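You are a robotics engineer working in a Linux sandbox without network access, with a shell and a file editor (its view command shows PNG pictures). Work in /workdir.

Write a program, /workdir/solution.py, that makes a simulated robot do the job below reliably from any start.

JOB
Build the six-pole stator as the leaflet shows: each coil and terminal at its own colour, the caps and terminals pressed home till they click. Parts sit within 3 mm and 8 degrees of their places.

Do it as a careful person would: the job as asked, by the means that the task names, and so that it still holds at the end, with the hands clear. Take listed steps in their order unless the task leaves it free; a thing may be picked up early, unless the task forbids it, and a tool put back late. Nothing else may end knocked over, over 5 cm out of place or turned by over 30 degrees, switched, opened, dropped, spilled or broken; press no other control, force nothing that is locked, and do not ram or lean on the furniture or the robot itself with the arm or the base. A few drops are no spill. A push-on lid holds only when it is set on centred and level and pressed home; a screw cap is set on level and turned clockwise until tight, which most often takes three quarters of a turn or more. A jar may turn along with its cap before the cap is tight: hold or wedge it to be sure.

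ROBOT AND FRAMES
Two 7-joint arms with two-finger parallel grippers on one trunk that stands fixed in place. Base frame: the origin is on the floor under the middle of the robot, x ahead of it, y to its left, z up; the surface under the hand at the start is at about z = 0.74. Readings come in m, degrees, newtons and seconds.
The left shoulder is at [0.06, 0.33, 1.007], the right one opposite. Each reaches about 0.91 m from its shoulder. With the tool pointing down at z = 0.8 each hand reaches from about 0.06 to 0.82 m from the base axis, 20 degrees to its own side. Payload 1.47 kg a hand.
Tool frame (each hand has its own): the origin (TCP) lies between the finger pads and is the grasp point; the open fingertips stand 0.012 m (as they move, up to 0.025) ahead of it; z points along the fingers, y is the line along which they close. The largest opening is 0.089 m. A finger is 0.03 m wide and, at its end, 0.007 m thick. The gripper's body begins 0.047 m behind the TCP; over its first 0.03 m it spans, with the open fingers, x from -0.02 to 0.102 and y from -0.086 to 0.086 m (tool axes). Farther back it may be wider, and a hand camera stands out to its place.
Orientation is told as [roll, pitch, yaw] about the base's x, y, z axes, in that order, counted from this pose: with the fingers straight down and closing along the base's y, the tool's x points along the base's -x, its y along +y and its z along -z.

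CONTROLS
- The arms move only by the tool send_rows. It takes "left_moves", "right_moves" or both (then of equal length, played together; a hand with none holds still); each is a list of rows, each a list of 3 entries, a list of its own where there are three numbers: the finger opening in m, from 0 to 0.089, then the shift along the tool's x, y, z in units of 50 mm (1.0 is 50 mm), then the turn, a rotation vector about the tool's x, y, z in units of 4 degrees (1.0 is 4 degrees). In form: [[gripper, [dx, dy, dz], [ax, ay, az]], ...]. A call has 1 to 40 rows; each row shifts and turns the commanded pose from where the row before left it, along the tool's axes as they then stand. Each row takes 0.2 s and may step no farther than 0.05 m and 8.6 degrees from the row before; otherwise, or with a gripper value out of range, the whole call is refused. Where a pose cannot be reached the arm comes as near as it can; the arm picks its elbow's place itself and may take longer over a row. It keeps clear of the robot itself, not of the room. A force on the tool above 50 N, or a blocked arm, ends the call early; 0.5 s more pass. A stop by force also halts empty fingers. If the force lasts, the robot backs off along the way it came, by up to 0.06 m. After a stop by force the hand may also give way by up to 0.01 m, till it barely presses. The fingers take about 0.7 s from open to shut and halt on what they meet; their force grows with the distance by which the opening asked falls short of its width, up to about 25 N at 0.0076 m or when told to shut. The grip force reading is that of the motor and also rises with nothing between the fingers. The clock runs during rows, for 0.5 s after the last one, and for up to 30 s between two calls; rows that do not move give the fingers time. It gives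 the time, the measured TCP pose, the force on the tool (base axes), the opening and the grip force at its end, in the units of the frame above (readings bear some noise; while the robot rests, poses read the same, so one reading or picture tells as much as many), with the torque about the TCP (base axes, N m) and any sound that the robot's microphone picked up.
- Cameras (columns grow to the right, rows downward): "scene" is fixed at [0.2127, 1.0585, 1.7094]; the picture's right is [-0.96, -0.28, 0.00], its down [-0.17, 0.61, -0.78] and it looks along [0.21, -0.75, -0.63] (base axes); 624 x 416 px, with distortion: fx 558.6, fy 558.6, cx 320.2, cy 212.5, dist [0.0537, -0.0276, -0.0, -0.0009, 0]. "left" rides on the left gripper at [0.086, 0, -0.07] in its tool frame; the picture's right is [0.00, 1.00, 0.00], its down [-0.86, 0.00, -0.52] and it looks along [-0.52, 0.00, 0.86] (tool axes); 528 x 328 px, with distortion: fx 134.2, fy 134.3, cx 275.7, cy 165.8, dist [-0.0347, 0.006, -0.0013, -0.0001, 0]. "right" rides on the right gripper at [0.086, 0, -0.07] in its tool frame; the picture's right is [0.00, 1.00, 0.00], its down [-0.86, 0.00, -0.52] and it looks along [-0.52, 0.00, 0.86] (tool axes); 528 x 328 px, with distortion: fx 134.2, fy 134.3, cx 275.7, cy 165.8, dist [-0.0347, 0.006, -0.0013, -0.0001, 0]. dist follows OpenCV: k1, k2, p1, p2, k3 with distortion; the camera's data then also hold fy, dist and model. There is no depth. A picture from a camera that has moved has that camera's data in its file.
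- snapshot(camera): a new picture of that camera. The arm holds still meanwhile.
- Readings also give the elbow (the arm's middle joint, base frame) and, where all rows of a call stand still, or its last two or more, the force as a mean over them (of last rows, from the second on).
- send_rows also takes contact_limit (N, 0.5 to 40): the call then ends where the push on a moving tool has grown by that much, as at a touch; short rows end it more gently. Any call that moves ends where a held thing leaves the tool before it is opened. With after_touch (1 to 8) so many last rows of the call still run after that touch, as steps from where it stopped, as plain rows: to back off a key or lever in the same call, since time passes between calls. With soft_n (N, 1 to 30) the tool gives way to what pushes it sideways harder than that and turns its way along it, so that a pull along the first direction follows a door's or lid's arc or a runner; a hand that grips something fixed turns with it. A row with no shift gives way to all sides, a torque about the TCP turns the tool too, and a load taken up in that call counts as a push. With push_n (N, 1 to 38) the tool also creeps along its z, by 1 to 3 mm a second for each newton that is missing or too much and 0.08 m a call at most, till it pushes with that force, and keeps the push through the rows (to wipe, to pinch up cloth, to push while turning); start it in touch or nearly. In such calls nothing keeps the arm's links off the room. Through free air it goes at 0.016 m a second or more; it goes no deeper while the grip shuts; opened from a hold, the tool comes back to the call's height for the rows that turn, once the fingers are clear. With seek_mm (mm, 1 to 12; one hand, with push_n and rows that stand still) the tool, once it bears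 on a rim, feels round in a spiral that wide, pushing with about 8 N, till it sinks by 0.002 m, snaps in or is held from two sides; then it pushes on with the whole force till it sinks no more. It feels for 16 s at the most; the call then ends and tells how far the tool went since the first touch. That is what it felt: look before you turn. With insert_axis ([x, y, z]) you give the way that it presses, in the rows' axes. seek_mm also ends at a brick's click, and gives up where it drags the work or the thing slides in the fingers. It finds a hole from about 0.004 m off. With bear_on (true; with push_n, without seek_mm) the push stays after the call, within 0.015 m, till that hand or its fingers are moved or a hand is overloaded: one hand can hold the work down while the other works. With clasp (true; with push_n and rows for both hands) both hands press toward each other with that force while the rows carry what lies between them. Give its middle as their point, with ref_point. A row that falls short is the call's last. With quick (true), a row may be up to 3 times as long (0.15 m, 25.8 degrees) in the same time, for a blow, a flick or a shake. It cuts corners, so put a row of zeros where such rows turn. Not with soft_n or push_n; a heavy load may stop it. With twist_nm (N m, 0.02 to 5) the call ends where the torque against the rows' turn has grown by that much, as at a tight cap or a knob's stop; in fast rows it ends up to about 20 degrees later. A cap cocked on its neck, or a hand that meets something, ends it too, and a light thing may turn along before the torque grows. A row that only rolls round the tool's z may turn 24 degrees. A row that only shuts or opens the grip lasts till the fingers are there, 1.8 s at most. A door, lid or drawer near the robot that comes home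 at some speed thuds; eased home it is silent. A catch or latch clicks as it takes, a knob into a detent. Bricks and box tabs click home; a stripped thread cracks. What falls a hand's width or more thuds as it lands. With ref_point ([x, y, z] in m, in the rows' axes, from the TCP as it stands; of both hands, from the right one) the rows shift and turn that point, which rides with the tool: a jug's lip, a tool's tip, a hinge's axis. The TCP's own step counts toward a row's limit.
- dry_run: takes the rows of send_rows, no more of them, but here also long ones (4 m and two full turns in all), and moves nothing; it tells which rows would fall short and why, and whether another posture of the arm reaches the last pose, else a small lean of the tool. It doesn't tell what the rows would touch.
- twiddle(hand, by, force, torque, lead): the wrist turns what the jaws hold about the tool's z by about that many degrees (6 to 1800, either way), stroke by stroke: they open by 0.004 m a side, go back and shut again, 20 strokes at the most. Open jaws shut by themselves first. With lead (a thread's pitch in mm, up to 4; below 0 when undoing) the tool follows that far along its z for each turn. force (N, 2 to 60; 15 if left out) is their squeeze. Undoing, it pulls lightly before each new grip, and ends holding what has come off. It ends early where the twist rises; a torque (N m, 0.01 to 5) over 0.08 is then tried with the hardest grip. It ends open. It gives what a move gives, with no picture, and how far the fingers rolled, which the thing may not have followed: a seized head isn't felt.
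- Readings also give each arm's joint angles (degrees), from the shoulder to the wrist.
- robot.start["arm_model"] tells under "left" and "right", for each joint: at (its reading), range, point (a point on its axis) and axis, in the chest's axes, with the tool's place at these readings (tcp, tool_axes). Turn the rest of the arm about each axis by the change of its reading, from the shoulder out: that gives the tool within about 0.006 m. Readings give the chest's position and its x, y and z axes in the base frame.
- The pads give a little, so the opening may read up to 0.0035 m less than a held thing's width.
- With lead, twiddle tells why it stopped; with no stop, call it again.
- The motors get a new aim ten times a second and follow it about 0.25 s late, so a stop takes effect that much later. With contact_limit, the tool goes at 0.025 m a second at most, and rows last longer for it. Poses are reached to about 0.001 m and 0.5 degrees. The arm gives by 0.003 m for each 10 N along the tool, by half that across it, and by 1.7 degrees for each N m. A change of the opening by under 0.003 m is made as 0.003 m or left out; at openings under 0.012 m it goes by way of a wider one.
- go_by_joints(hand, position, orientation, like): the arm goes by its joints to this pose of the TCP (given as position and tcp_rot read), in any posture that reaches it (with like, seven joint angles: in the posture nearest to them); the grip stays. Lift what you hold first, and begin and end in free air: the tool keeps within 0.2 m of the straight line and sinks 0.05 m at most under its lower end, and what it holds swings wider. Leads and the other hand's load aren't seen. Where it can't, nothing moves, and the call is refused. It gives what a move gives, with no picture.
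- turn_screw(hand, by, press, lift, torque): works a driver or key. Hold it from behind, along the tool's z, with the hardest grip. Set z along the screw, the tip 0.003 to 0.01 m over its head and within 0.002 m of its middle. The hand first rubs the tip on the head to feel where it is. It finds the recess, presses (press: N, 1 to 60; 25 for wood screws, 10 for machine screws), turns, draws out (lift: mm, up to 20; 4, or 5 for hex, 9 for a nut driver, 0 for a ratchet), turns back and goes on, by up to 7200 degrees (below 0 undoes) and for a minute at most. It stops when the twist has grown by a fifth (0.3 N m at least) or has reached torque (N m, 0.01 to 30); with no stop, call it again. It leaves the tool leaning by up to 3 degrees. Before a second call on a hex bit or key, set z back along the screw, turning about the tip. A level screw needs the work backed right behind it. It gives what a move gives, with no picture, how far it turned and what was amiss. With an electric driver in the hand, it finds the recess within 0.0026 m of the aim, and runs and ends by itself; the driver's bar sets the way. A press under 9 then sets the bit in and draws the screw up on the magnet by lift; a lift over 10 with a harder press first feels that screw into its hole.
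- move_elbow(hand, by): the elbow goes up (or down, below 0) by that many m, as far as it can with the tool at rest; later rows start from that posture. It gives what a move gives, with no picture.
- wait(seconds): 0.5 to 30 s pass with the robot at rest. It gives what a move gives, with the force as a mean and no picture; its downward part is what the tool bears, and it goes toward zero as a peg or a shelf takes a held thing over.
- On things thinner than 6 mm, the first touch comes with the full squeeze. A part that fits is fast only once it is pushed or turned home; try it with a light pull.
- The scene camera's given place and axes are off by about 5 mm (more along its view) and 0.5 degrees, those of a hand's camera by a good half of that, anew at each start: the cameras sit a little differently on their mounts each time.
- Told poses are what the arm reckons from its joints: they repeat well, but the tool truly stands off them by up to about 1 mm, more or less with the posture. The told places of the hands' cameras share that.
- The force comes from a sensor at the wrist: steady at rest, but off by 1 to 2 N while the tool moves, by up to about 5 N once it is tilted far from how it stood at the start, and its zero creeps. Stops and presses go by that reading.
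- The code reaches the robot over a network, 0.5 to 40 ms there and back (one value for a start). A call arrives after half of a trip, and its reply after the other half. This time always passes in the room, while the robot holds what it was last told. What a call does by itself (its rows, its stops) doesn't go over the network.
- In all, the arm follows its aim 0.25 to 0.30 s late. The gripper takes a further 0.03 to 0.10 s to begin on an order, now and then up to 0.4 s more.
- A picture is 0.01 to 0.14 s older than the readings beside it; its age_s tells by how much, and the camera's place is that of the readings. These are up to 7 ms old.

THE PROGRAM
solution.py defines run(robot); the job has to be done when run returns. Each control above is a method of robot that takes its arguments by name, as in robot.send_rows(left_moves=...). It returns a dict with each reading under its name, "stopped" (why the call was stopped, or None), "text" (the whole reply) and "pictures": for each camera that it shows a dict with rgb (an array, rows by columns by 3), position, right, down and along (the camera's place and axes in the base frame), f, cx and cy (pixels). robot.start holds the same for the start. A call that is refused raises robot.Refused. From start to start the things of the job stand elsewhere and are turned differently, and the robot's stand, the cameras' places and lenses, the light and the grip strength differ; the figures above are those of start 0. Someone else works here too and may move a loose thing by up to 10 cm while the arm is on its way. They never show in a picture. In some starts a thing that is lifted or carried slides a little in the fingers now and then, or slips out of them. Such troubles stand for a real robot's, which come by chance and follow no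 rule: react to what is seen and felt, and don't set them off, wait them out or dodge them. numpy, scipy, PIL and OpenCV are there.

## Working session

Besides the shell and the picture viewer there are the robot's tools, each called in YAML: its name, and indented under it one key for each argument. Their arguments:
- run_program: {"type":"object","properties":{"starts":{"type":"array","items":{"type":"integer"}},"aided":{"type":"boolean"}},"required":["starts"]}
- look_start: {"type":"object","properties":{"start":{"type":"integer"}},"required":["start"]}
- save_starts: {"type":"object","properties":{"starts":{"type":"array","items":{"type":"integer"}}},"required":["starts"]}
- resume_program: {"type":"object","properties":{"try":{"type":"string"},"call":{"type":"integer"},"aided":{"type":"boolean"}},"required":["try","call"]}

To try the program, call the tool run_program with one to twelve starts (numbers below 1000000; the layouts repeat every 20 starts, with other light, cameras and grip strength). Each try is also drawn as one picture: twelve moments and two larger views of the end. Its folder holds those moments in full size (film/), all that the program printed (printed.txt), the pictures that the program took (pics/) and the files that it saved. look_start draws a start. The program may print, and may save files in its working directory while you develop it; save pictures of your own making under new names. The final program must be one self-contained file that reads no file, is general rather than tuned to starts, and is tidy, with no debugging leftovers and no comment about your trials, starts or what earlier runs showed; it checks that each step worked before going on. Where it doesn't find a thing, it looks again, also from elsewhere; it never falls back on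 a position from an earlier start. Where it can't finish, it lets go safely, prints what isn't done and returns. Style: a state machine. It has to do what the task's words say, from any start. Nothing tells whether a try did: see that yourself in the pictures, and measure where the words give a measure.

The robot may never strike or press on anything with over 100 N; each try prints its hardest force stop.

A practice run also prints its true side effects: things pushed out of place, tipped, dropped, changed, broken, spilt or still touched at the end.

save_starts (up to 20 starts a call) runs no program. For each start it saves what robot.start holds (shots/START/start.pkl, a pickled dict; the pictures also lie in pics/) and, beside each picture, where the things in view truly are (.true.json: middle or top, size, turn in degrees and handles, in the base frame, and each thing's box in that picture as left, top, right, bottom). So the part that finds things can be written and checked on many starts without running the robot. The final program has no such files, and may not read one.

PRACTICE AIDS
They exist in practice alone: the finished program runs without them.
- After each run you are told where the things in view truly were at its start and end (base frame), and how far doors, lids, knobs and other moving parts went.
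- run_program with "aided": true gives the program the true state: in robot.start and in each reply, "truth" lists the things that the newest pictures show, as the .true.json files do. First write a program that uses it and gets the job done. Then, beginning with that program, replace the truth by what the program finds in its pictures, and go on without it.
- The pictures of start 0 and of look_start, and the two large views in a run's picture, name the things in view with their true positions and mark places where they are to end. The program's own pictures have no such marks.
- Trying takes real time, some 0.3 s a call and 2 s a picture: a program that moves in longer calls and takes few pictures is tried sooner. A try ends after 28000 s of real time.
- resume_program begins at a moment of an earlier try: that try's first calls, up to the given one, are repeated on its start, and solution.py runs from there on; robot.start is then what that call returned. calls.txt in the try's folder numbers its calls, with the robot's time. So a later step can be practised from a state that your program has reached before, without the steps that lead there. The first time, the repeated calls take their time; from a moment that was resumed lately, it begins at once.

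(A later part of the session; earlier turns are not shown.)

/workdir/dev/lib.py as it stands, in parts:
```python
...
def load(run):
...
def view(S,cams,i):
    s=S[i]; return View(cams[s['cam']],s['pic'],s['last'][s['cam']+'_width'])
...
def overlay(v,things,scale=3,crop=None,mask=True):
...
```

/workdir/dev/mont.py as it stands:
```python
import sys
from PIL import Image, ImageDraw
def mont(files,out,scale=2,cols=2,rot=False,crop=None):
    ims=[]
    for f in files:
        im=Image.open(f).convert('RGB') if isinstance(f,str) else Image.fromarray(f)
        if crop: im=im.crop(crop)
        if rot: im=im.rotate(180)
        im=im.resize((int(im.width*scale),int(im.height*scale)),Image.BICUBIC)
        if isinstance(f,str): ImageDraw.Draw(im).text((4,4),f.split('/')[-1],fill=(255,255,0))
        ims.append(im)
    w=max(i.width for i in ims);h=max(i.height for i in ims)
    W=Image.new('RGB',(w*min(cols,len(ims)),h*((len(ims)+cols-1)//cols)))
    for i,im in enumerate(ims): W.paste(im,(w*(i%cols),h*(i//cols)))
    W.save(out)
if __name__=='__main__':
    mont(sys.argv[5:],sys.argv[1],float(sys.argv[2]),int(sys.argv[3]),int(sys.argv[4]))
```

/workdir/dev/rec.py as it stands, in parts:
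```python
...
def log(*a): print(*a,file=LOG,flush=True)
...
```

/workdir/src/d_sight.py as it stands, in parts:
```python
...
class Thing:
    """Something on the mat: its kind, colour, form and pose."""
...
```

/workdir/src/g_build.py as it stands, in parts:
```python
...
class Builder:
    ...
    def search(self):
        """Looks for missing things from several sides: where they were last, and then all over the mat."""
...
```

```bash
cd /workdir; cat > /tmp/t12.py <<'E'
import re,sys,glob,numpy as np
kind=sys.argv[1]
for d in sorted(glob.glob('/workdir/runs/'+sys.argv[2]+'*')):
    L=open(d+'/log.txt').read().split('\n'); on=False; cur=''
    for l in L:
        l=re.sub(r'np\.float\d+\(([^)]*)\)',r'\1',l); l=re.sub(r'array\(([^)]*)\)',r'\1',l); l=re.sub(r'(\.\d\d)\d+',r'\1',l); l=re.sub(r'\s+',' ',l).replace('[ ','[').replace(',','').replace(' ]',']')
        if l.startswith(' plan'):
            if on and 'p(' in cur: print(cur)
            on=kind in l.split('Step')[0]; m=re.search(r'angle=(-?\d+)',l); y=re.findall(r'\[([^\]]*)\]',l)[-1].split()[2]
            cur=f"{d[-2:]} {'L' if 'left' in l else 'R'} a{m[1] if m else ''} rel{(float(y)-float(m[1])+180)%360-180 if m else 0:.0f}"
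        elif l.startswith(' held'): cur+=' h'+l.split()[1]+''.join(re.findall(r'\[[^\]]*\]',l))
        elif l.startswith(' tight'): cur+=' t'+''.join(re.findall(r'\[[^\]]*\]',l))
        elif l.startswith(' base'): cur+=' b'+re.findall(r'\[[^\]]*\]',l)[0]
        elif l.startswith(' peck'): cur+=' p'+re.findall(r'\([^)]*\)',l)[0]+'%.0f'%float(l.strip(']').split()[-1])
    if on and 'p(' in cur: print(cur)
E
python3 /tmp/t12.py wedge 015 | cut -c1-230
```

```text
43 L a0 rel-180 h0.43[-1.4 -0.3 -0.4][0.  -0.1 0.1] t[0.56 0.78][-1.4 -0.2 -0.6][-0.1 -0.4 0.] b[1.4 -0.3 0.1] p(0 0)45 p(1 0)46 p(-1 0)43 p(0 1)45 p(0 -1)45 p(1.2 1.2)45 p(-1.2 -1.2)43 p(1.2 -1.2)45 p(-1.2 1.2)24
43 L a0 rel-180 h0.46[-1.9 -0.7 -0.3][0.  -0.4 0.] t[0.60 0.76][-1.7 -0.6 -0.4][0.1 -0.5 0.1] b[1.4 -0.3 0.1] p(0 0)45 p(1 0)45 p(-1 0)22 p(0 1)45 p(0 -1)45 p(1.2 1.2)45 p(-1.2 -1.2)54 p(1.2 -1.2)45 p(-1.2 1.2)9
43 L a60 rel-180 h0.31[-2.2 0.1 0.3][-0.  -0.1 0.1] t[0.68 0.72][-2.1 0.1 0.2][-0.  -0.4 0.1] b[1.4 -0.4 0.2] p(0 0)43 p(1 0)44 p(-1 0)9
43 L a120 rel-180 h0.63[-0.6 0.2 -0.6][-0.1 -0.4 -0.3] t[0.72 0.68][-0.5 0.  -0.8][0.2 -0.2 -0.3] b[1.2 -0.5 0.1] p(0 0)9
43 L a180 rel-180 h0.41[-1.9 -0.1 0.1][0.  0.1 -0.1] t[0.57 0.75][-1.8 -0.1 -0.1][0.  -0.1 -0.1] b[1.4 -0.5 0.1] p(0 0)9
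43 L a240 rel-180 h0.67[-0.7 0.2 0.8][-0.1 -0.3 -0.3] t[0.59 0.71][-0.6 0.2 0.7][-0.2 -0.3 -0.3] b[1.3 -0.2 -0.] p(0 0)43 p(1 0)43 p(-1 0)9
43 R a300 rel0 h0.68[-0.5 0.2 0.4][-0.2 -0.1 -0.6] t[0.75 0.79][-0.4 0.2 0.4][-0.1 -0.2 -0.3] b[0. -0. 0.1] p(0 0)9
44 L a0 rel180 h0.83[-0.3 -0.1 -0.7][0.2 -0.6 -0.1] t[0.54 0.72][-0.2 0.  -1.][0.2 -0.3 -0.1] b[-1.1 1.6 0.3] p(0 0)9
44 L a60 rel180 h0.65[-0.9 0.4 -1.2][-0.1 -0.  0.7] t[0.77 0.73][-0.8 0.4 -1.3][-0.2 0.3 0.8] b[-0.9 1.1 0.4] p(0 0)9
44 L a120 rel180 h0.85[0.1 -0.  -0.2][0.3 -0.4 0.2] t[0.76 0.75][0.2 0.  -0.4][0.5 -0.2 0.2] b[-0.8 1.2 0.2] p(0 0)10
44 L a180 rel180 h0.58[0.8 0.9 -0.3][-0.2 -0.2 0.4] t[0.58 0.74][1.  0.9 -0.4][-0.1 -0.  0.3] b[-0.8 1.3 -0.] p(0 0)10
44 L a240 rel180 h0.54[0.1 1.  -0.7][-0.1 -0.1 0.2] t[0.59 0.79][0.2 1.  -0.7][-0.2 0.3 0.2] b[-0.7 1.5 0.2] p(0 0)10
44 L a300 rel-0 h0.72[0.3 0.7 -0.5][-0.1 -0.1 0.1] t[0.72 0.76][0.4 0.6 -0.5][-0.  -0.  0.2] b[-0.7 1.3 -0.2] p(0 0)9
45 L a0 rel-180 h0.38[1.9 0.8 -0.5][0.3 -0.2 0.6] t[0.47 0.65][2.1 0.7 -0.7][0.6 0.3 0.6] b[0.1 0.7 0.4] p(0 0)10
45 L a60 rel-180 h0.88[-0.5 0.1 -0.5][0.1 -0.4 -0.3] t[0.82 0.69][-0.4 0.2 -0.7][-0.  0.  -0.2] b[-0.1 0.4 0.3] p(0 0)54 p(1 0)8
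45 L a120 rel-180 h0.51[1.2 0.  0.5][0.  -0.2 -0.1] t[0.71 0.62][1.2 0.1 0.1][-0.1 0.7 0.1] b[-0. 0.4 0.1] p(0 0)9
45 L a180 rel-180 h0.49[0.6 -0.2 0.2][0.4 -0.1 -0.1] t[0.69 0.65][0.9 -0.2 0.2][0.3 0.5 0.1] b[-0.1 0.4 0.1] p(0 0)10
45 L a240 rel-180 h0.52[0.8 -0.3 0.2][0.1 -0.2 -0.2] t[0.60 0.57][0.9 -0.1 0.2][-0.  0.2 -0.1] b[0.1 0.7 0.] p(0 0)9
45 L a300 rel-180 h0.52[0.6 -0.2 -0.3][0.2 -0.3 -0.] t[0.47 0.52][0.8 -0.2 -0.2][0.3 0.2 -0.1] b[0. 0.5 0.] p(0 0)53 p(1 0)53 p(-1 0)9
46 L a0 rel180 h0.54[-2.  0.2 -0.1][0.2 -0.3 -0.3] t[0.55 0.80][-1.9 0.3 -0.2][0.1 -0.3 -0.2] b[1.6 -0.3 0.4] p(0 0)44 p(1 0)45 p(-1 0)9
46 L a60 rel180 h0.73[-1.4 0.1 0.3][0.2 -0.2 -0.4] t[0.56 0.77][1.8 0.4 0.6][-0.3 -1.8 -0.2] b[1.6 -0.5 -0.1] p(0 0)10
46 L a120 rel180 h0.70[0.8 0.7 -0.6][-0.1 -0.4 -0.1] t[0.62 0.78][0.9 0.7 -0.7][-0.  -0.3 0.] b[1.8 -0.7 -0.] p(0 0)30 p(1 0)45 p(-1 0)10
46 L a180 rel180 h0.58[-1.  0.4 0.2][0.  -0.3 0.] t[0.59 0.85][-0.8 0.4 0.1][-0.  -0.2 -0.1] b[1.8 -0.6 0.3] p(0 0)10
46 L a240 rel180 h0.68[-1.5 0.2 -0.1][0.  -0.7 0.3] t[0.73 0.81][-1.6 0.4 -0.3][0.  -0.6 0.3] b[1.9 -0.5 0.2] p(0 0)9
46 L a300 rel180 h0.59[-1.7 0.1 0.2][0.3 -0.6 0.] t[0.56 0.77][-1.6 0.1 0.2][0.4 -0.6 0.] b[1.8 -0.3 0.3] p(0 0)43 p(1 0)42 p(-1 0)10
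48 R a0 rel-180 h0.41[-0.5 0.1 0.3][0.  0.1 -0.2] t[0.67 0.80][-0.5 0.1 0.2][0.  -0.3 -0.1] b[0.1 -0.4 0.2] p(0 0)42 p(1 0)45 p(-1 0)8
48 R a60 rel-180 h0.56[0.3 0.  0.3][0.1 -0.2 0.5] t[0.74 0.76][0.4 0.1 0.2][0.2 -0.2 0.5] b[-0.1 -0.7 0.3] p(0 0)10
48 R a120 rel-180 h0.88[-0.2 0.4 1.1][-0.5 -0.3 0.1] t[0.78 0.75][-0.1 0.4 0.9][-0.5 -0.2 0.3] b[0.4 -0.6 0.1] p(0 0)9
48 R a180 rel0 h0.69[0.3 0.3 0.1][-0.3 -0.1 -0.2] t[0.52 0.80][0.3 0.3 0.1][-0.3 -0.2 -0.2] b[0.1 -0.7 0.2] p(0 0)9
48 L a240 rel-180 h0.88[-0.1 0.7 -0.5][-0.1 -0.9 0.9] t[0.87 0.74][1.2 0.6 0.9][0.1 -1.9 0.6] b[0.8 0.4 -0.2] p(0 0)9
48 L a300 rel-180 h0.81[-0.4 0.5 -0.7][0.2 -0.3 0.5] t[0.73 0.77][-0.3 0.5 -0.7][0.3 -0.3 0.5] b[0.7 0.2 -0.2] p(0 0)10
49 L a0 rel180 h0.61[-1.7 0.3 -1.][-0.2 -0.1 0.] t[0.66 0.76][-1.7 0.2 -1.][-0. 0. 0.] b[-0.2 -0.7 0.3] p(0 0)43 p(1 0)45 p(-1 0)9
49 L a60 rel180 h0.61[-1.5 0.2 -0.2][-0.2 -0.5 0.2] t[0.56 0.74][-1.4 0.1 -0.2][-0.  -0.2 0.1] b[-0. -0.8 0.3] p(0 0)45 p(1 0)45 p(-1 0)9
49 L a120 rel180 h0.54[-1.4 0.2 -0.1][-0.1 -0.3 -0.2] t[0.67 0.72][-1.4 0.  -0.2][0.3 -0.2 -0.3] b[0.2 -0.8 0.3] p(0 0)54 p(1 0)23 p(-1 0)9
49 L a180 rel180 h0.56[-0.2 -0.4 0.1][0.1 -0.1 -0.3] t[0.54 0.69][-0.1 -0.4 0.][0.2 0.2 -0.4] b[0.3 -0.6 0.2] p(0 0)9
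49 L a240 rel180 h0.64[-0.3 -0.5 -0.4][0.  -0.5 -0.3] t[0.58 0.71][-0.1 -0.4 -0.4][-0.2 -0.5 -0.3] b[0.1 -0.7 0.] p(0 0)44 p(1 0)44 p(-1 0)22 p(0 1)43 p(0 -1)31 p(1.2 1.2)45 p(-1.2 -1.2)9
49 L a300 rel180 h0.55[-0.2 -0.9 0.1][0.2 -0.2 0.1] t[0.57 0.71][-0.1 -0.9 0.][0.3 -0.  0.] b[-0.1 -0.8 0.] p(0 0)45 p(1 0)45 p(-1 0)42 p(0 1)45 p(0 -1)10
```

```bash
cd /workdir; cat >> dev/lib.py <<'E'
def shot(S,cams,i):
    s=S[i]; cams[s['cam']].error=s['error']; v=view(S,cams,i); T=[Thing(*t) for t in s['things']]
    p=s.get('part') and Thing(*s['part'][:3])
    if p and s.get('held') is not None: p.pose=v.tool@s['held']
    return v,T,p
def bright(im,g=.6): return (255*(im/255.)**g).astype(np.uint8)
E
cat > /tmp/t13.py <<'E'
exec(open('/workdir/dev/lib.py').read())
ims=[]
for run,ks in(('015_start43',(0,2)),('015_start45',(0,)),('015_start49',(4,))):
    S,cams=load(run); I=[i for i,s in enumerate(S) if s['tag']=='grasp' and s['part'][0]=='wedge']
    for k in ks:
        i=I[k]; v2,T2,p2=shot(S,cams,i+1); held=S[i+1]['held']; v,T,p=shot(S,cams,i); p.pose=v.tool@held
        ims.append(bright(overlay(v,[p],7,(p.centre,34),False),.7)[:,100:-100]); ims.append(bright(overlay(v2,[p2],7,(p2.centre,34),False),.7)[:,100:-100])
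mont(ims,'/tmp/a.png',1,4)
E
python3 /tmp/t13.py
```

```text
(no output)
```

View /tmp/a.png

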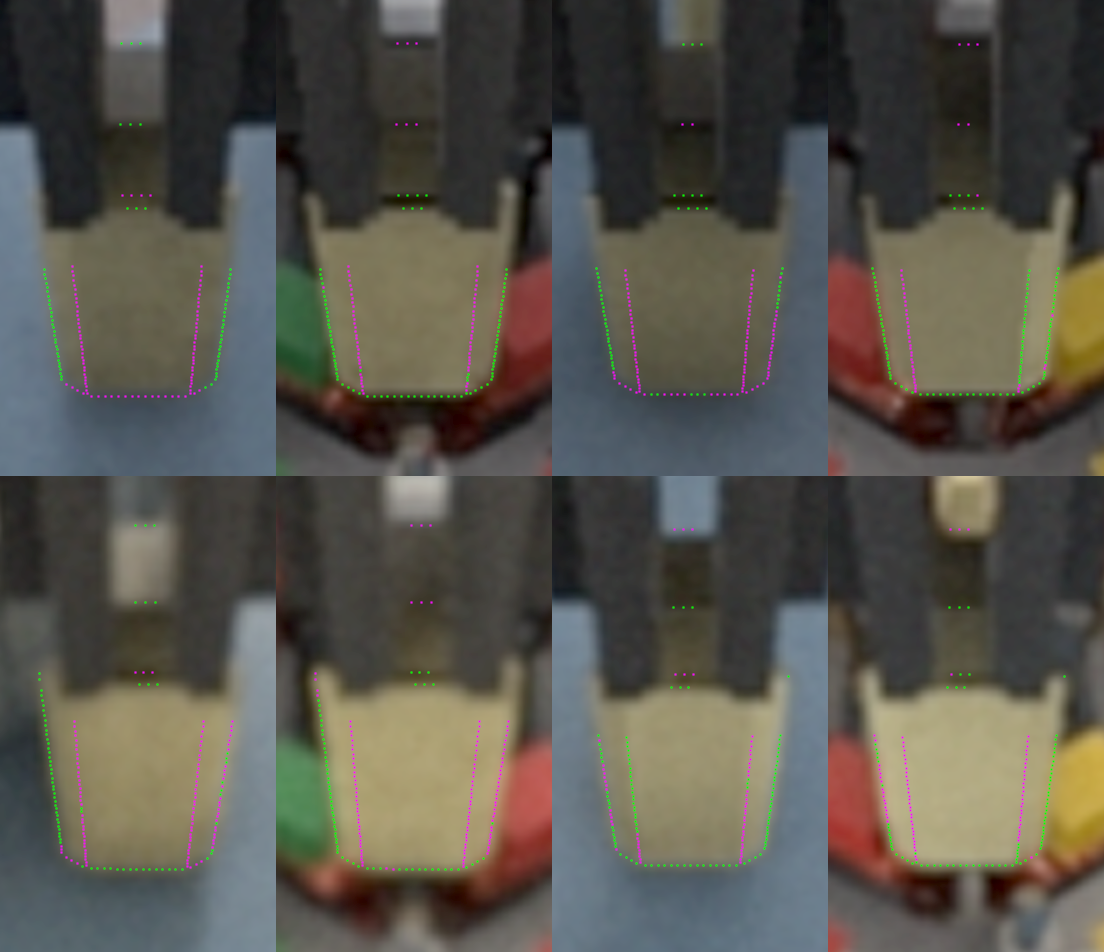

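```bash
cd /workdir; python3 /tmp/t12.py coil 015 | cut -c1-200; python3 /tmp/t12.py ring 015 | cut -c1-260;  python3 /tmp/t12.py cap 015 | cut -c1-200 | sed 's/ t\[.* b\[/ b[/' | grep 'p(.*p('; grep -h '^missing' runs/015_start*/log.txt | cut -d']' -f3- | sed 's/array//g' | uniq
```

```text
43 R a90 rel-180 h0.87[-0.7 0.8 -0.7][-0.3 -0.  -0.5] t[0.95 0.84][-0.5 0.7 -0.8][-0.4 -0.7 -0.5] b[0.3 -0.5 0.3] p(0 0)-0
43 R a270 rel-180 h0.91[-0.7 0.4 -0.4][0.3 -0.2 0.1] t[0.89 0.86][-0.8 0.4 -0.4][0.3 -0.3 0.] b[-0.1 -0.3 0.1] p(0 0)-0
43 R a150 rel-180 h0.86[-0.3 0.2 -0.4][0.4 0.2 0.4] t[0.74 0.84][-0.4 0.3 -0.4][0.5 0.1 0.3] b[0.4 -0.2 0.1] p(0 0)0
43 R a330 rel-180 h0.86[-0.6 0.3 -0.3][0.6 0.3 0.6] t[0.76 0.84][-0.7 0.3 -0.4][0.6 0.5 0.4] b[-0.1 -0.4 0.] p(0 0)-0
43 R a30 rel-180 h0.77[-1.2 0.7 -0.1][-0.3 0.9 -0.5] t[0.57 0.83][-0.8 0.7 0.1][-0.3 2.6 -0.6] b[-0. -0.6 0.2] p(0 0)0
43 L a210 rel-180 h0.74[-2.3 0.  0.3][0.  0.1 -0.] t[0.57 0.73][0.3 0.1 -3.3][-0.  -1.1 -0.1] b[1.5 -0.1 -0.1] p(0 0)4 p(0 0.7)4 p(0 -0.7)4
44 R a90 rel180 h0.75[-1.2 -0.3 0.3][-0.1 -0.  0.3] t[0.83 0.78][-1.5 -0.3 0.4][-0.  -0.1 0.4] b[-0.2 -0.5 -0.1] p(0 0)-0
44 R a270 rel180 h0.77[-0.1 -0.5 0.1][0.7 0.4 0.4] t[0.75 0.80][-0.  -0.4 0.1][0.8 0.3 0.2] b[0.1 -0.3 -0.1] p(0 0)0
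44 R a150 rel180 h0.75[-0.6 -0.4 -0.4][0.3 -0.3 -0.] t[0.67 0.79][-0.7 -0.3 -0.6][0.2 -0.1 -0.1] b[-0.2 -0.3 -0.1] p(0 0)0
44 R a330 rel-0 h0.61[0.9 -0.5 -0.1][0.6 0.6 -0.3] t[0.52 0.78][0.7 -0.5 -0.1][0.3 0.3 -0.6] b[-0. -0.2 -0.1] p(0 0)-0
44 L a30 rel180 h0.86[0.9 0.4 0.3][-0.3 -0.2 0.3] t[0.57 0.76][1.  0.6 0.1][-0.4 1.9 0.1] b[-1.2 1.2 0.2] p(0 0)-0
44 L a210 rel180 h0.78[1.9 0.2 -0.1][0.3 -0.2 0.3] t[0.59 0.74][1.7 0.2 -0.6][0.5 0.3 0.5] b[-0.7 1.4 0.2] p(0 0)0
45 R a90 rel-180 h0.86[0.2 -0.4 -0.3][0.6 0.5 -0.1] t[0.90 0.80][0.2 -0.3 -0.4][0.8 0.6 -0.1] b[-0.1 -0.4 0.2] p(0 0)-0
45 R a270 rel-180 h0.91[0.1 -0.2 -0.2][-0.3 0.6 -0.2] t[0.91 0.82][0.2 -0.2 -0.2][-0.3 0.3 -0.2] b[-0.2 -0.1 0.3] p(0 0)-0
45 R a150 rel-180 h0.85[0.2 -0.5 -0.1][0.8 0.1 -0.1] t[0.74 0.83][0.2 -0.4 -0.2][1.  0.2 -0.] b[0. -0.6 0.1] p(0 0)-0
45 L a330 rel-180 h0.59[2.2 1.  0.2][-0.4 -0.3 -0.2] t[0.51 0.70][2.  0.9 -0.][-0.9 -0.1 -0.1] b[0.1 0.5 0.4] p(0 0)-1
45 L a30 rel-180 h0.75[0.8 0.5 0.1][-0.  -0.  0.1] t[0.42 0.67][0.8 0.5 -0.1][0.1 1.  0.] b[0. 0.5 0.2] p(0 0)-0
45 L a210 rel-180 h0.67[1.1 0.4 -0.5][-0.1 -0.6 0.6] t[0.38 0.59][1.2 0.4 -0.5][-0.  -0.9 0.4] b[-0. 0.6 0.1] p(0 0)-0
46 R a90 rel180 h0.81[0.  0.7 0.4][-0.7 0.1 0.1] t[0.88 0.82][0.1 0.6 0.5][-0.9 -0.3 0.1] b[0.1 -0.4 -0.1] p(0 0)34 p(0 0.7)36 p(0 -0.7)-0
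46 R a270 rel180 h0.90[1.4 0.6 0.1][-0.4 -0.2 0.2] t[0.82 0.80][1.2 0.5 -0.1][-0.5 0.  0.1] b[0. -0.1 -0.] p(0 0)-0
46 R a150 rel180 h0.85[1.3 0.6 -0.][-0.9 -0.4 0.2] t[0.70 0.82][1.3 0.5 -0.1][-1.1 -0.8 0.2] b[0.4 -0.3 0.1] p(0 0)-0
46 R a330 rel180 h0.78[0.6 0.3 0.2][0.6 0.2 -0.4] t[0.81 0.83][0.4 0.4 0.1][0.7 0.4 -0.4] b[-0.1 0. 0.4] p(0 0)-1
46 R a30 rel180 h0.95[0.7 0.5 0.1][-0.1 -0.1 -0.3] t[0.69 0.83][0.5 0.5 0.1][-0.1 0.  -0.3] b[-0. -0.3 0.2] p(0 0)-0
46 L a210 rel180 h0.88[-0.9 0.9 0.5][-0.5 -0.1 0.4] t[0.72 0.83][-0.9 0.9 0.2][-0.5 -0.1 0.2] b[2.1 -0.6 0.5] p(0 0)-1
48 R a90 rel-180 h0.88[-0.9 0.  0.5][0.4 0.1 0.4] t[0.88 0.83][-0.8 0.1 0.5][0.6 -0.2 0.5] b[0.3 -0.6 0.3] p(0 0)-0
48 R a270 rel-180 h0.86[-0.5 0.2 -0.][-0.1 0.6 -0.3] t[0.87 0.85][-0.4 0.2 0.1][-0.2 0.4 -0.2] b[-0.2 -0.2 -0.] p(0 0)0
48 R a150 rel-180 h0.8[-0.4 0.1 0.][-0.  -0.2 0.4] t[0.73 0.79][-0.4 0.1 -0.2][0.  -0.1 0.5] b[0.1 -0.4 0.4] p(0 0)-0
48 R a330 rel-180 h0.79[0.1 0.2 0.3][0.  -0.  0.4] t[0.79 0.78][0.  0.2 0.2][0.1 0.1 0.4] b[-0.3 -0.6 0.2] p(0 0)0
48 R a30 rel-180 h0.90[0.8 0.1 -0.][-0.2 0.3 0.4] t[0.68 0.81][0.8 0.2 -0.3][-0.3 0.8 0.3] b[0. -0.5 0.3] p(0 0)-0
48 R a210 rel0 h0.81[-0.1 0.3 -0.][-0.6 0.6 -0.] t[0.55 0.82][-0.3 0.2 0.][-0.1 -0.4 -0.2] b[0.2 -0.6 0.2] p(0 0)-0
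49 R a90 rel180 h0.79[-1.1 0.6 -0.3][0.2 0.1 0.2] t[0.87 0.86][-1.2 0.7 -0.5][0.3 0.1 0.3] b[0.1 -0.4 0.1] p(0 0)0
49 R a270 rel180 h0.85[-0.6 0.5 -0.1][0.6 -0.1 0.6] t[0.85 0.81][-0.7 0.6 -0.1][0.8 -0.1 0.5] b[-0.1 -0.1 -0.] p(0 0)0
49 R a150 rel180 h0.82[-1.1 0.9 -0.3][-0.1 0.  0.2] t[0.80 0.84][-1.3 0.8 -0.5][-0.2 0.3 0.2] b[0.3 -0.3 0.3] p(0 0)-0
49 R a330 rel-0 h0.73[-1.9 0.5 -0.6][0.4 0.5 -1.1] t[0.6 0.84][-2.  0.6 -0.8][-0.1 -0.4 -1.2] b[0.2 -0. 0.2] p(0 0)0
49 L a30 rel180 h0.76[-1.9 -0.9 0.1][0.5 -0.5 0.2] t[0.53 0.77][-1.9 -0.8 -0.1][0.5 -0.6 0.1] b[-0.2 -0.8 0.2] p(0 0)37 p(0 0.7)11 p(0 -0.7)37 p(0 1.4)37 p(0 -1.4)37
49 L a30 rel180 h0.81[-1.8 -0.3 -0.9][-0.1 -0.3 0.2] t[0.49 0.81][-1.9 -0.3 -1.][-0.1 -0.2 0.2] b[0.1 -1. 0.2] p(0 0)37 p(0 0.7)11 p(0 -0.7)38 p(0 1.4)3
49 L a210 rel180 h0.78[-0.2 -0.4 -0.2][0.1 -0.5 -0.] t[0.75 0.75][-0.6 -0.3 -0.7][0.1 0.1 -0.1] b[0.3 -0.5 0.3] p(0 0)0
43 R a0 rel-34 h0.95[-0.5 0.5 -1.6][0.1 -0.2 2.2] t[0.93 0.82][-0.4 0.5 -1.6][0.1 -0.2 2.1] b[0.3 -0.2 0.1] p(0 0)-0
44 L a0 rel146 h0.91[1.3 0.5 -1.1][0.  0.1 1.8] t[0.93 0.82][1.4 0.4 -1.3][0.1 0.1 1.8] b[-1.1 1.5 0.2] p(0 0)14 p(1 0)0
45 L a0 rel146 h0.87[-2.6 1.  -0.6][0.  0.2 -2.2] t[0.86 0.74][-2.5 1.  -1.][0.2 0.2 -2.2] b[-0.1 0.5 0.1] p(0 0)14 p(1 0)-0
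46 L a0 rel-60 h0.78[-4.3 0.1 0.2][0.6 0.1 3.5] t[0.93 0.78][-4.3 0.2 -0.5][0.2 -0.1 3.5] b[1.8 -0.6 -0.3] p(0 0)0
48 L a0 rel-146 h0.95[-0.  0.5 -0.3][-0.1 -0.4 -0.7] t[0.95 0.86][-0.  0.5 -0.4][-0.1 -0.4 -0.8] b[0.5 0.1 -0.1] p(0 0)4
49 L a0 rel146 h0.57[1.  2.2 -0.9][-0.5 -2.  1.1] t[0.59 0.78][1.1 2.2 -0.9][-0.6 -2.5 1.3] b[-0.1 -1. 0.1] p(0 0)14 p(1 0)14 p(-1 0)18 p(0 1)17 p(0 -1)12 p(1.2 1.2)18 p(-1.2 -1.2)16 p(1.2 -1.2)15 p(-1.2 1.2)18
49 L a0 rel34 h0.91[0.2 -0.2 -1.][-0.2 0.1 -0.5] t[0.88 0.79][0.3 -0.3 -1.3][-0.1 0.1 -0.5] b[0.3 -0.5 0.1] p(0 0)15 p(1 0)0
43 R a0 rel-150 h0.97[0.3 0.5 -1.1][-0. -0. 0.] b[-0.2 -0.1 0.1] p(0 0)4 p(1 0)5 p(-1 0)1
49 L a0 rel150 h0.92[-1.8 -0.1 -0.7][-0. 0. -0.] b[-0.3 -0.6 0.2] p(0 0)7 p(1 0)1
49 L a-112 rel-150 h0.62[-0.8 -0.6 -0.1][0.  0.1 -0.] b[0.2 -0.3 0.1] p(0 0)5 p(1 0)1
49 R a112 rel180 h0.74[-2.2 0.9 -0.1][-0.  0.1 0.] b[0.2 -0.3 0.3] p(0 0)4 p(1 0)4 p(-1 0)0
 [(([-1.1,  1.6,  2.8]), ([ 0.4, -1. ,  1.5])), (([-2. , -0.6,  1.4]), ([-1.5,  1.5,  2.1]))]
 [(([-0. , -0.2,  5.4]), ([-2.1,  0.4,  3.9])), (([ 2.3,  4.4, -0.3]), ([-0.4, -1.1, -1.8]))]
 [(([ 2.6, -1.5, -2.4]), ([-5.6,  0.1,  1.3])), (([ 1.8,  1.8, -5. ]), ([-1.5,  2.7,  1.2]))]
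 [(([-0. , -0.8,  5. ]), ([-3.6, -3.4, -1.5])), (([1.9, 3.9, 1.8]), ([0.1, 4.5, 0.8]))]
 [(([ 0.8, -0.9, -5.2]), ([-1.2,  1.3, -0.5])), (([0.8, 2.8, 1.7]), ([ 1.7,  3.2, -3.2]))]
 [(([-1. ,  0.9, -2.9]), ([-0.7, -0.2, -0.2])), (([-0.2,  4.7,  1.8]), ([ 0.3,  3.8, -2.9]))]
```

```bash
cd /workdir; ls; wc -l src/*.py; cat mk.sh; cat src/a_head.py src/b_arm.py
```

```text
dev
mk.sh
pics
runs
shots
solution.py
src
start0
   94 src/a_head.py
  150 src/b_arm.py
  218 src/c_shapes.py
  268 src/d_sight.py
  151 src/e_find.py
  271 src/f_plan.py
  413 src/g_build.py
    4 src/z_run.py
 1569 total
#!/bin/bash
cd /workdir; cat "$@" > solution.py; python3 -c "import ast;ast.parse(open('solution.py').read())"
"""Builds the six-pole stator: coils, wedges, ring, caps and terminals, in the leaflet's order."""
import copy
import functools
import itertools
from collections import Counter, namedtuple

import cv2
import numpy as np
from scipy import ndimage, spatial
from scipy.spatial.transform import Rotation

MM = 1e-3
UP = np.array([0.0, 0.0, 1.0])


# ------------------------------------------------------------------ poses (4 x 4 matrices)

def shift(x=0.0, y=0.0, z=0.0):
    pose = np.eye(4)
    pose[:3, 3] = x, y, z
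    return pose


def spin(vector):
    """The turn by a rotation vector in radians."""
    pose = np.eye(4)
    pose[:3, :3] = cv2.Rodrigues(np.asarray(vector, float))[0]
    return pose


def turn(axis, degrees):
    return spin(np.eye(3)['xyz'.index(axis)] * np.radians(degrees))


def rotvec(pose):
    return Rotation.from_matrix(pose[:3, :3]).as_rotvec()


def inverse(pose):
    back = np.eye(4)
    back[:3, :3] = pose[:3, :3].T
    back[:3, 3] = -pose[:3, :3].T @ pose[:3, 3]
    return back


def apply(pose, points):
    return np.asarray(points) @ pose[:3, :3].T + pose[:3, 3]


def raised(pose, by):
    return shift(z=by) @ pose


def at_height(pose, z):
    return raised(pose, z - pose[2, 3])


def heading(vector):
    return np.degrees(np.arctan2(vector[1], vector[0]))


def wrapped(degrees):
    return (degrees + 180) % 360 - 180


def apart(a, b):
    """Distance in m and angle in degrees between two poses."""
    return np.linalg.norm(a[:3, 3] - b[:3, 3]), np.degrees(np.linalg.norm(rotvec(inverse(a) @ b)))


def between(a, b, share):
    pose = a @ spin(rotvec(inverse(a) @ b) * share)
    pose[:3, 3] = a[:3, 3] + (b[:3, 3] - a[:3, 3]) * share
    return pose


def unrolled(pose, like):
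    """The pose, turned about its own z to come as near as it can to the other one."""
    local = like[:3, :3].T @ pose[:3, :3]
    return pose @ turn('z', heading((local[0, 0] + local[1, 1], local[0, 1] - local[1, 0])))


DOWN = turn('y', 180)


def tool_pose(position, angles):
    pose = shift(*position)
    pose[:3, :3] = Rotation.from_euler('xyz', angles, degrees=True).as_matrix()
    return pose @ DOWN


def tool_angles(pose):
    return Rotation.from_matrix((pose @ DOWN)[:3, :3]).as_euler('xyz', degrees=True)


# ------------------------------------------------------------------ the arms

OPEN = 0.089
TABLE = 0.74
FINGER_REACH = ([0.0, 0.012, 0.02, 0.03, 0.04, 0.06, 0.089], [0.0248, 0.0255, 0.0257, 0.0254, 0.0246, 0.0216, 0.0126])


def tip_ahead(opening):
    """How far the fingertips stand ahead of the TCP at this opening."""
    return float(np.interp(opening, *FINGER_REACH))


class Chain:
    """The joints of one arm: tells which poses are in reach, and in which posture."""

    def __init__(self, start, side):
        model = start['arm_model'][side]
        chest = shift(*start['chest position'])
        chest[:3, :3] = np.array(start['chest axes']).T
        self.zero = np.radians(model['at'])
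        self.axes = np.array(model['axis']) @ chest[:3, :3].T
        self.axes /= np.linalg.norm(self.axes, axis=1)[:, None]
        self.points = apply(chest, model['point'])
        self.limits = np.radians(model['range']) + np.radians([6, -6])
        self.limits[3] = np.radians([28, model['range'][3][1] - 3])
        self.tool = tool_pose(start[side + '_position'], start[side + '_tcp_rot'])
        self.shoulder = self.points[0]
        self.sense = np.sign(self.axes[0, 2])

    def forward(self, joints):
        """The tool's pose, and each joint's axis and a point on it."""
        pose, axes, points = np.eye(4), [], []
        for axis, point, angle in zip(self.axes, self.points, joints - self.zero):
            axes.append(pose[:3, :3] @ axis)
            points.append(pose[:3, :3] @ point + pose[:3, 3])
            step = spin(axis * angle)
            step[:3, 3] = point - step[:3, :3] @ point
            pose = pose @ step
        return pose @ self.tool, np.array(axes), np.array(points)

    def solve(self, goal, swivels=(0, 30, -30, 60, -60)):
        """Joint angles with the elbow high that reach the pose well within the limits, or None."""
        wrist = goal[:3, 3] - 0.247 * goal[:3, 2] - self.shoulder
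        if np.linalg.norm(wrist) > 0.72:
            return None
        for swivel in swivels:
            joints = np.radians([self.sense * heading(wrist) - swivel, 15, swivel, 110, 0, 50, 0])
            joints[6] = rotvec(inverse(self.forward(joints)[0]) @ goal)[2] * self.sense
            joints = self.follow(joints, goal, np.array([1, 1, 0.05, 1, 1, 1, 1]))
            if joints is None:
                return None
            joints[6] = np.radians(wrapped(np.degrees(joints[6])))
            if self.allows(joints):
                return joints
        return None

    def follow(self, joints, goal, weight=np.ones(7)):
        """The joint angles near the given ones that put the tool at the pose, or None."""
        for _ in range(30):
            pose, axes, points = self.forward(joints)
            error = np.r_[goal[:3, 3] - pose[:3, 3], 0.3 * pose[:3, :3] @ rotvec(inverse(pose) @ goal)]
            if np.linalg.norm(error) < 2e-4:
                return joints
            jacobian = np.c_[np.cross(axes, pose[:3, 3] - points), 0.3 * axes].T * weight
            step = weight * (jacobian.T @ np.linalg.solve(jacobian @ jacobian.T + 2e-4 * np.eye(6), error))
            joints = joints + step / max(1, np.abs(step).max() / 0.5)
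        return None

    def allows(self, joints):
        return bool(np.all((joints > self.limits[:, 0]) & (joints < self.limits[:, 1])))


class Arm:
    """One arm with its gripper. `aim` is the commanded pose, `pose` the measured one."""

    def __init__(self, robot, side):
        self.robot, self.side = robot, side
        self.chain = Chain(robot.start, side)
        self.opening, self.clicks = OPEN, 0
        self.note(robot.start)
        self.aim = self.pose

    def note(self, reply):
        def reading(name):
            return reply[f'{self.side}_{name}']
        self.pose = tool_pose(reading('position'), reading('tcp_rot'))
        self.force = np.array(reply.get(f'{self.side}_mean force', reading('contact_force')), float)
        self.width = reading('width')
        self.joints = np.radians(reading('joint angles'))
        self.stopped = reply['stopped']
        self.clicks += any(line.startswith('heard') and ('snap' in line or 'click' in line) for line in reply['text'].splitlines())

    def send(self, rows, **options):
        self.note(self.robot.send_rows(**{self.side + '_moves': rows}, **options))

    def rows_to(self, goal, stride, angle):
        distance, degrees = apart(self.aim, goal)
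        count = int(np.ceil(max(distance / stride, degrees / angle) - 1e-6))
        poses = [between(self.aim, goal, i / max(count, 1)) for i in range(count + 1)]
        steps = [inverse(a) @ b for a, b in zip(poses, poses[1:])]
        self.aim = goal
        return [[self.opening, (s[:3, 3] / 0.05).tolist(), (np.degrees(rotvec(s)) / 4).tolist()] for s in steps]

    def still(self, count):
        return [[self.opening, [0, 0, 0], [0, 0, 0]]] * count

    def move(self, *goals, stride=0.035, angle=7.5, rest=1, **options):
        """Goes through the poses in straight lines. Tells whether nothing stopped the arm."""
        rows = [row for goal in goals for row in self.rows_to(goal, stride, angle)] + self.still(rest)
        for first in range(0, len(rows), 40):
            self.send(rows[first:first + 40], **options)
            if self.stopped:
                self.aim = self.pose
                return False
        return True

    def feel(self, goal, limit, stride=0.002):
        """Goes straight to the pose, but stops at a touch. Tells whether it got there."""
        start = self.aim
        if self.move(goal, stride=stride, rest=0, contact_limit=limit):
            return True
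        way = goal[:3, 3] - start[:3, 3]
        self.aim = between(start, goal, np.clip((self.pose[:3, 3] - start[:3, 3]) @ way / (way @ way), 0, 1))
        return False

    def trim(self):
        """In free air: makes up for a commanded pose that has drifted from the one reckoned here."""
        distance, degrees = apart(self.aim, self.pose)
        if distance > 0.6 * MM or degrees > 0.4:
            goal, self.aim = self.aim, self.pose
            self.move(goal)

    def grip(self, opening):
        self.opening = float(opening)
        self.send(self.still(3))

    def astray(self):
        """Whether the arm has fallen short of its aim, or has wound itself into an awkward posture."""
        distance, degrees = apart(self.aim, self.pose)
        joints = self.chain.solve(self.aim)
        return distance > 6 * MM or degrees > 3 or (joints is not None and np.abs(self.joints - joints).max() > np.radians(45))

    def jump(self, goal):
        """Goes to the pose by the joints, in the elbow-up posture."""
        joints = self.chain.solve(goal)
        like = {} if joints is None else {'like': np.degrees(joints).tolist()}
        self.note(self.robot.go_by_joints(hand=self.side, position=goal[:3, 3].tolist(),
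                                          orientation=tool_angles(goal).tolist(), **like))
        self.aim = goal
```

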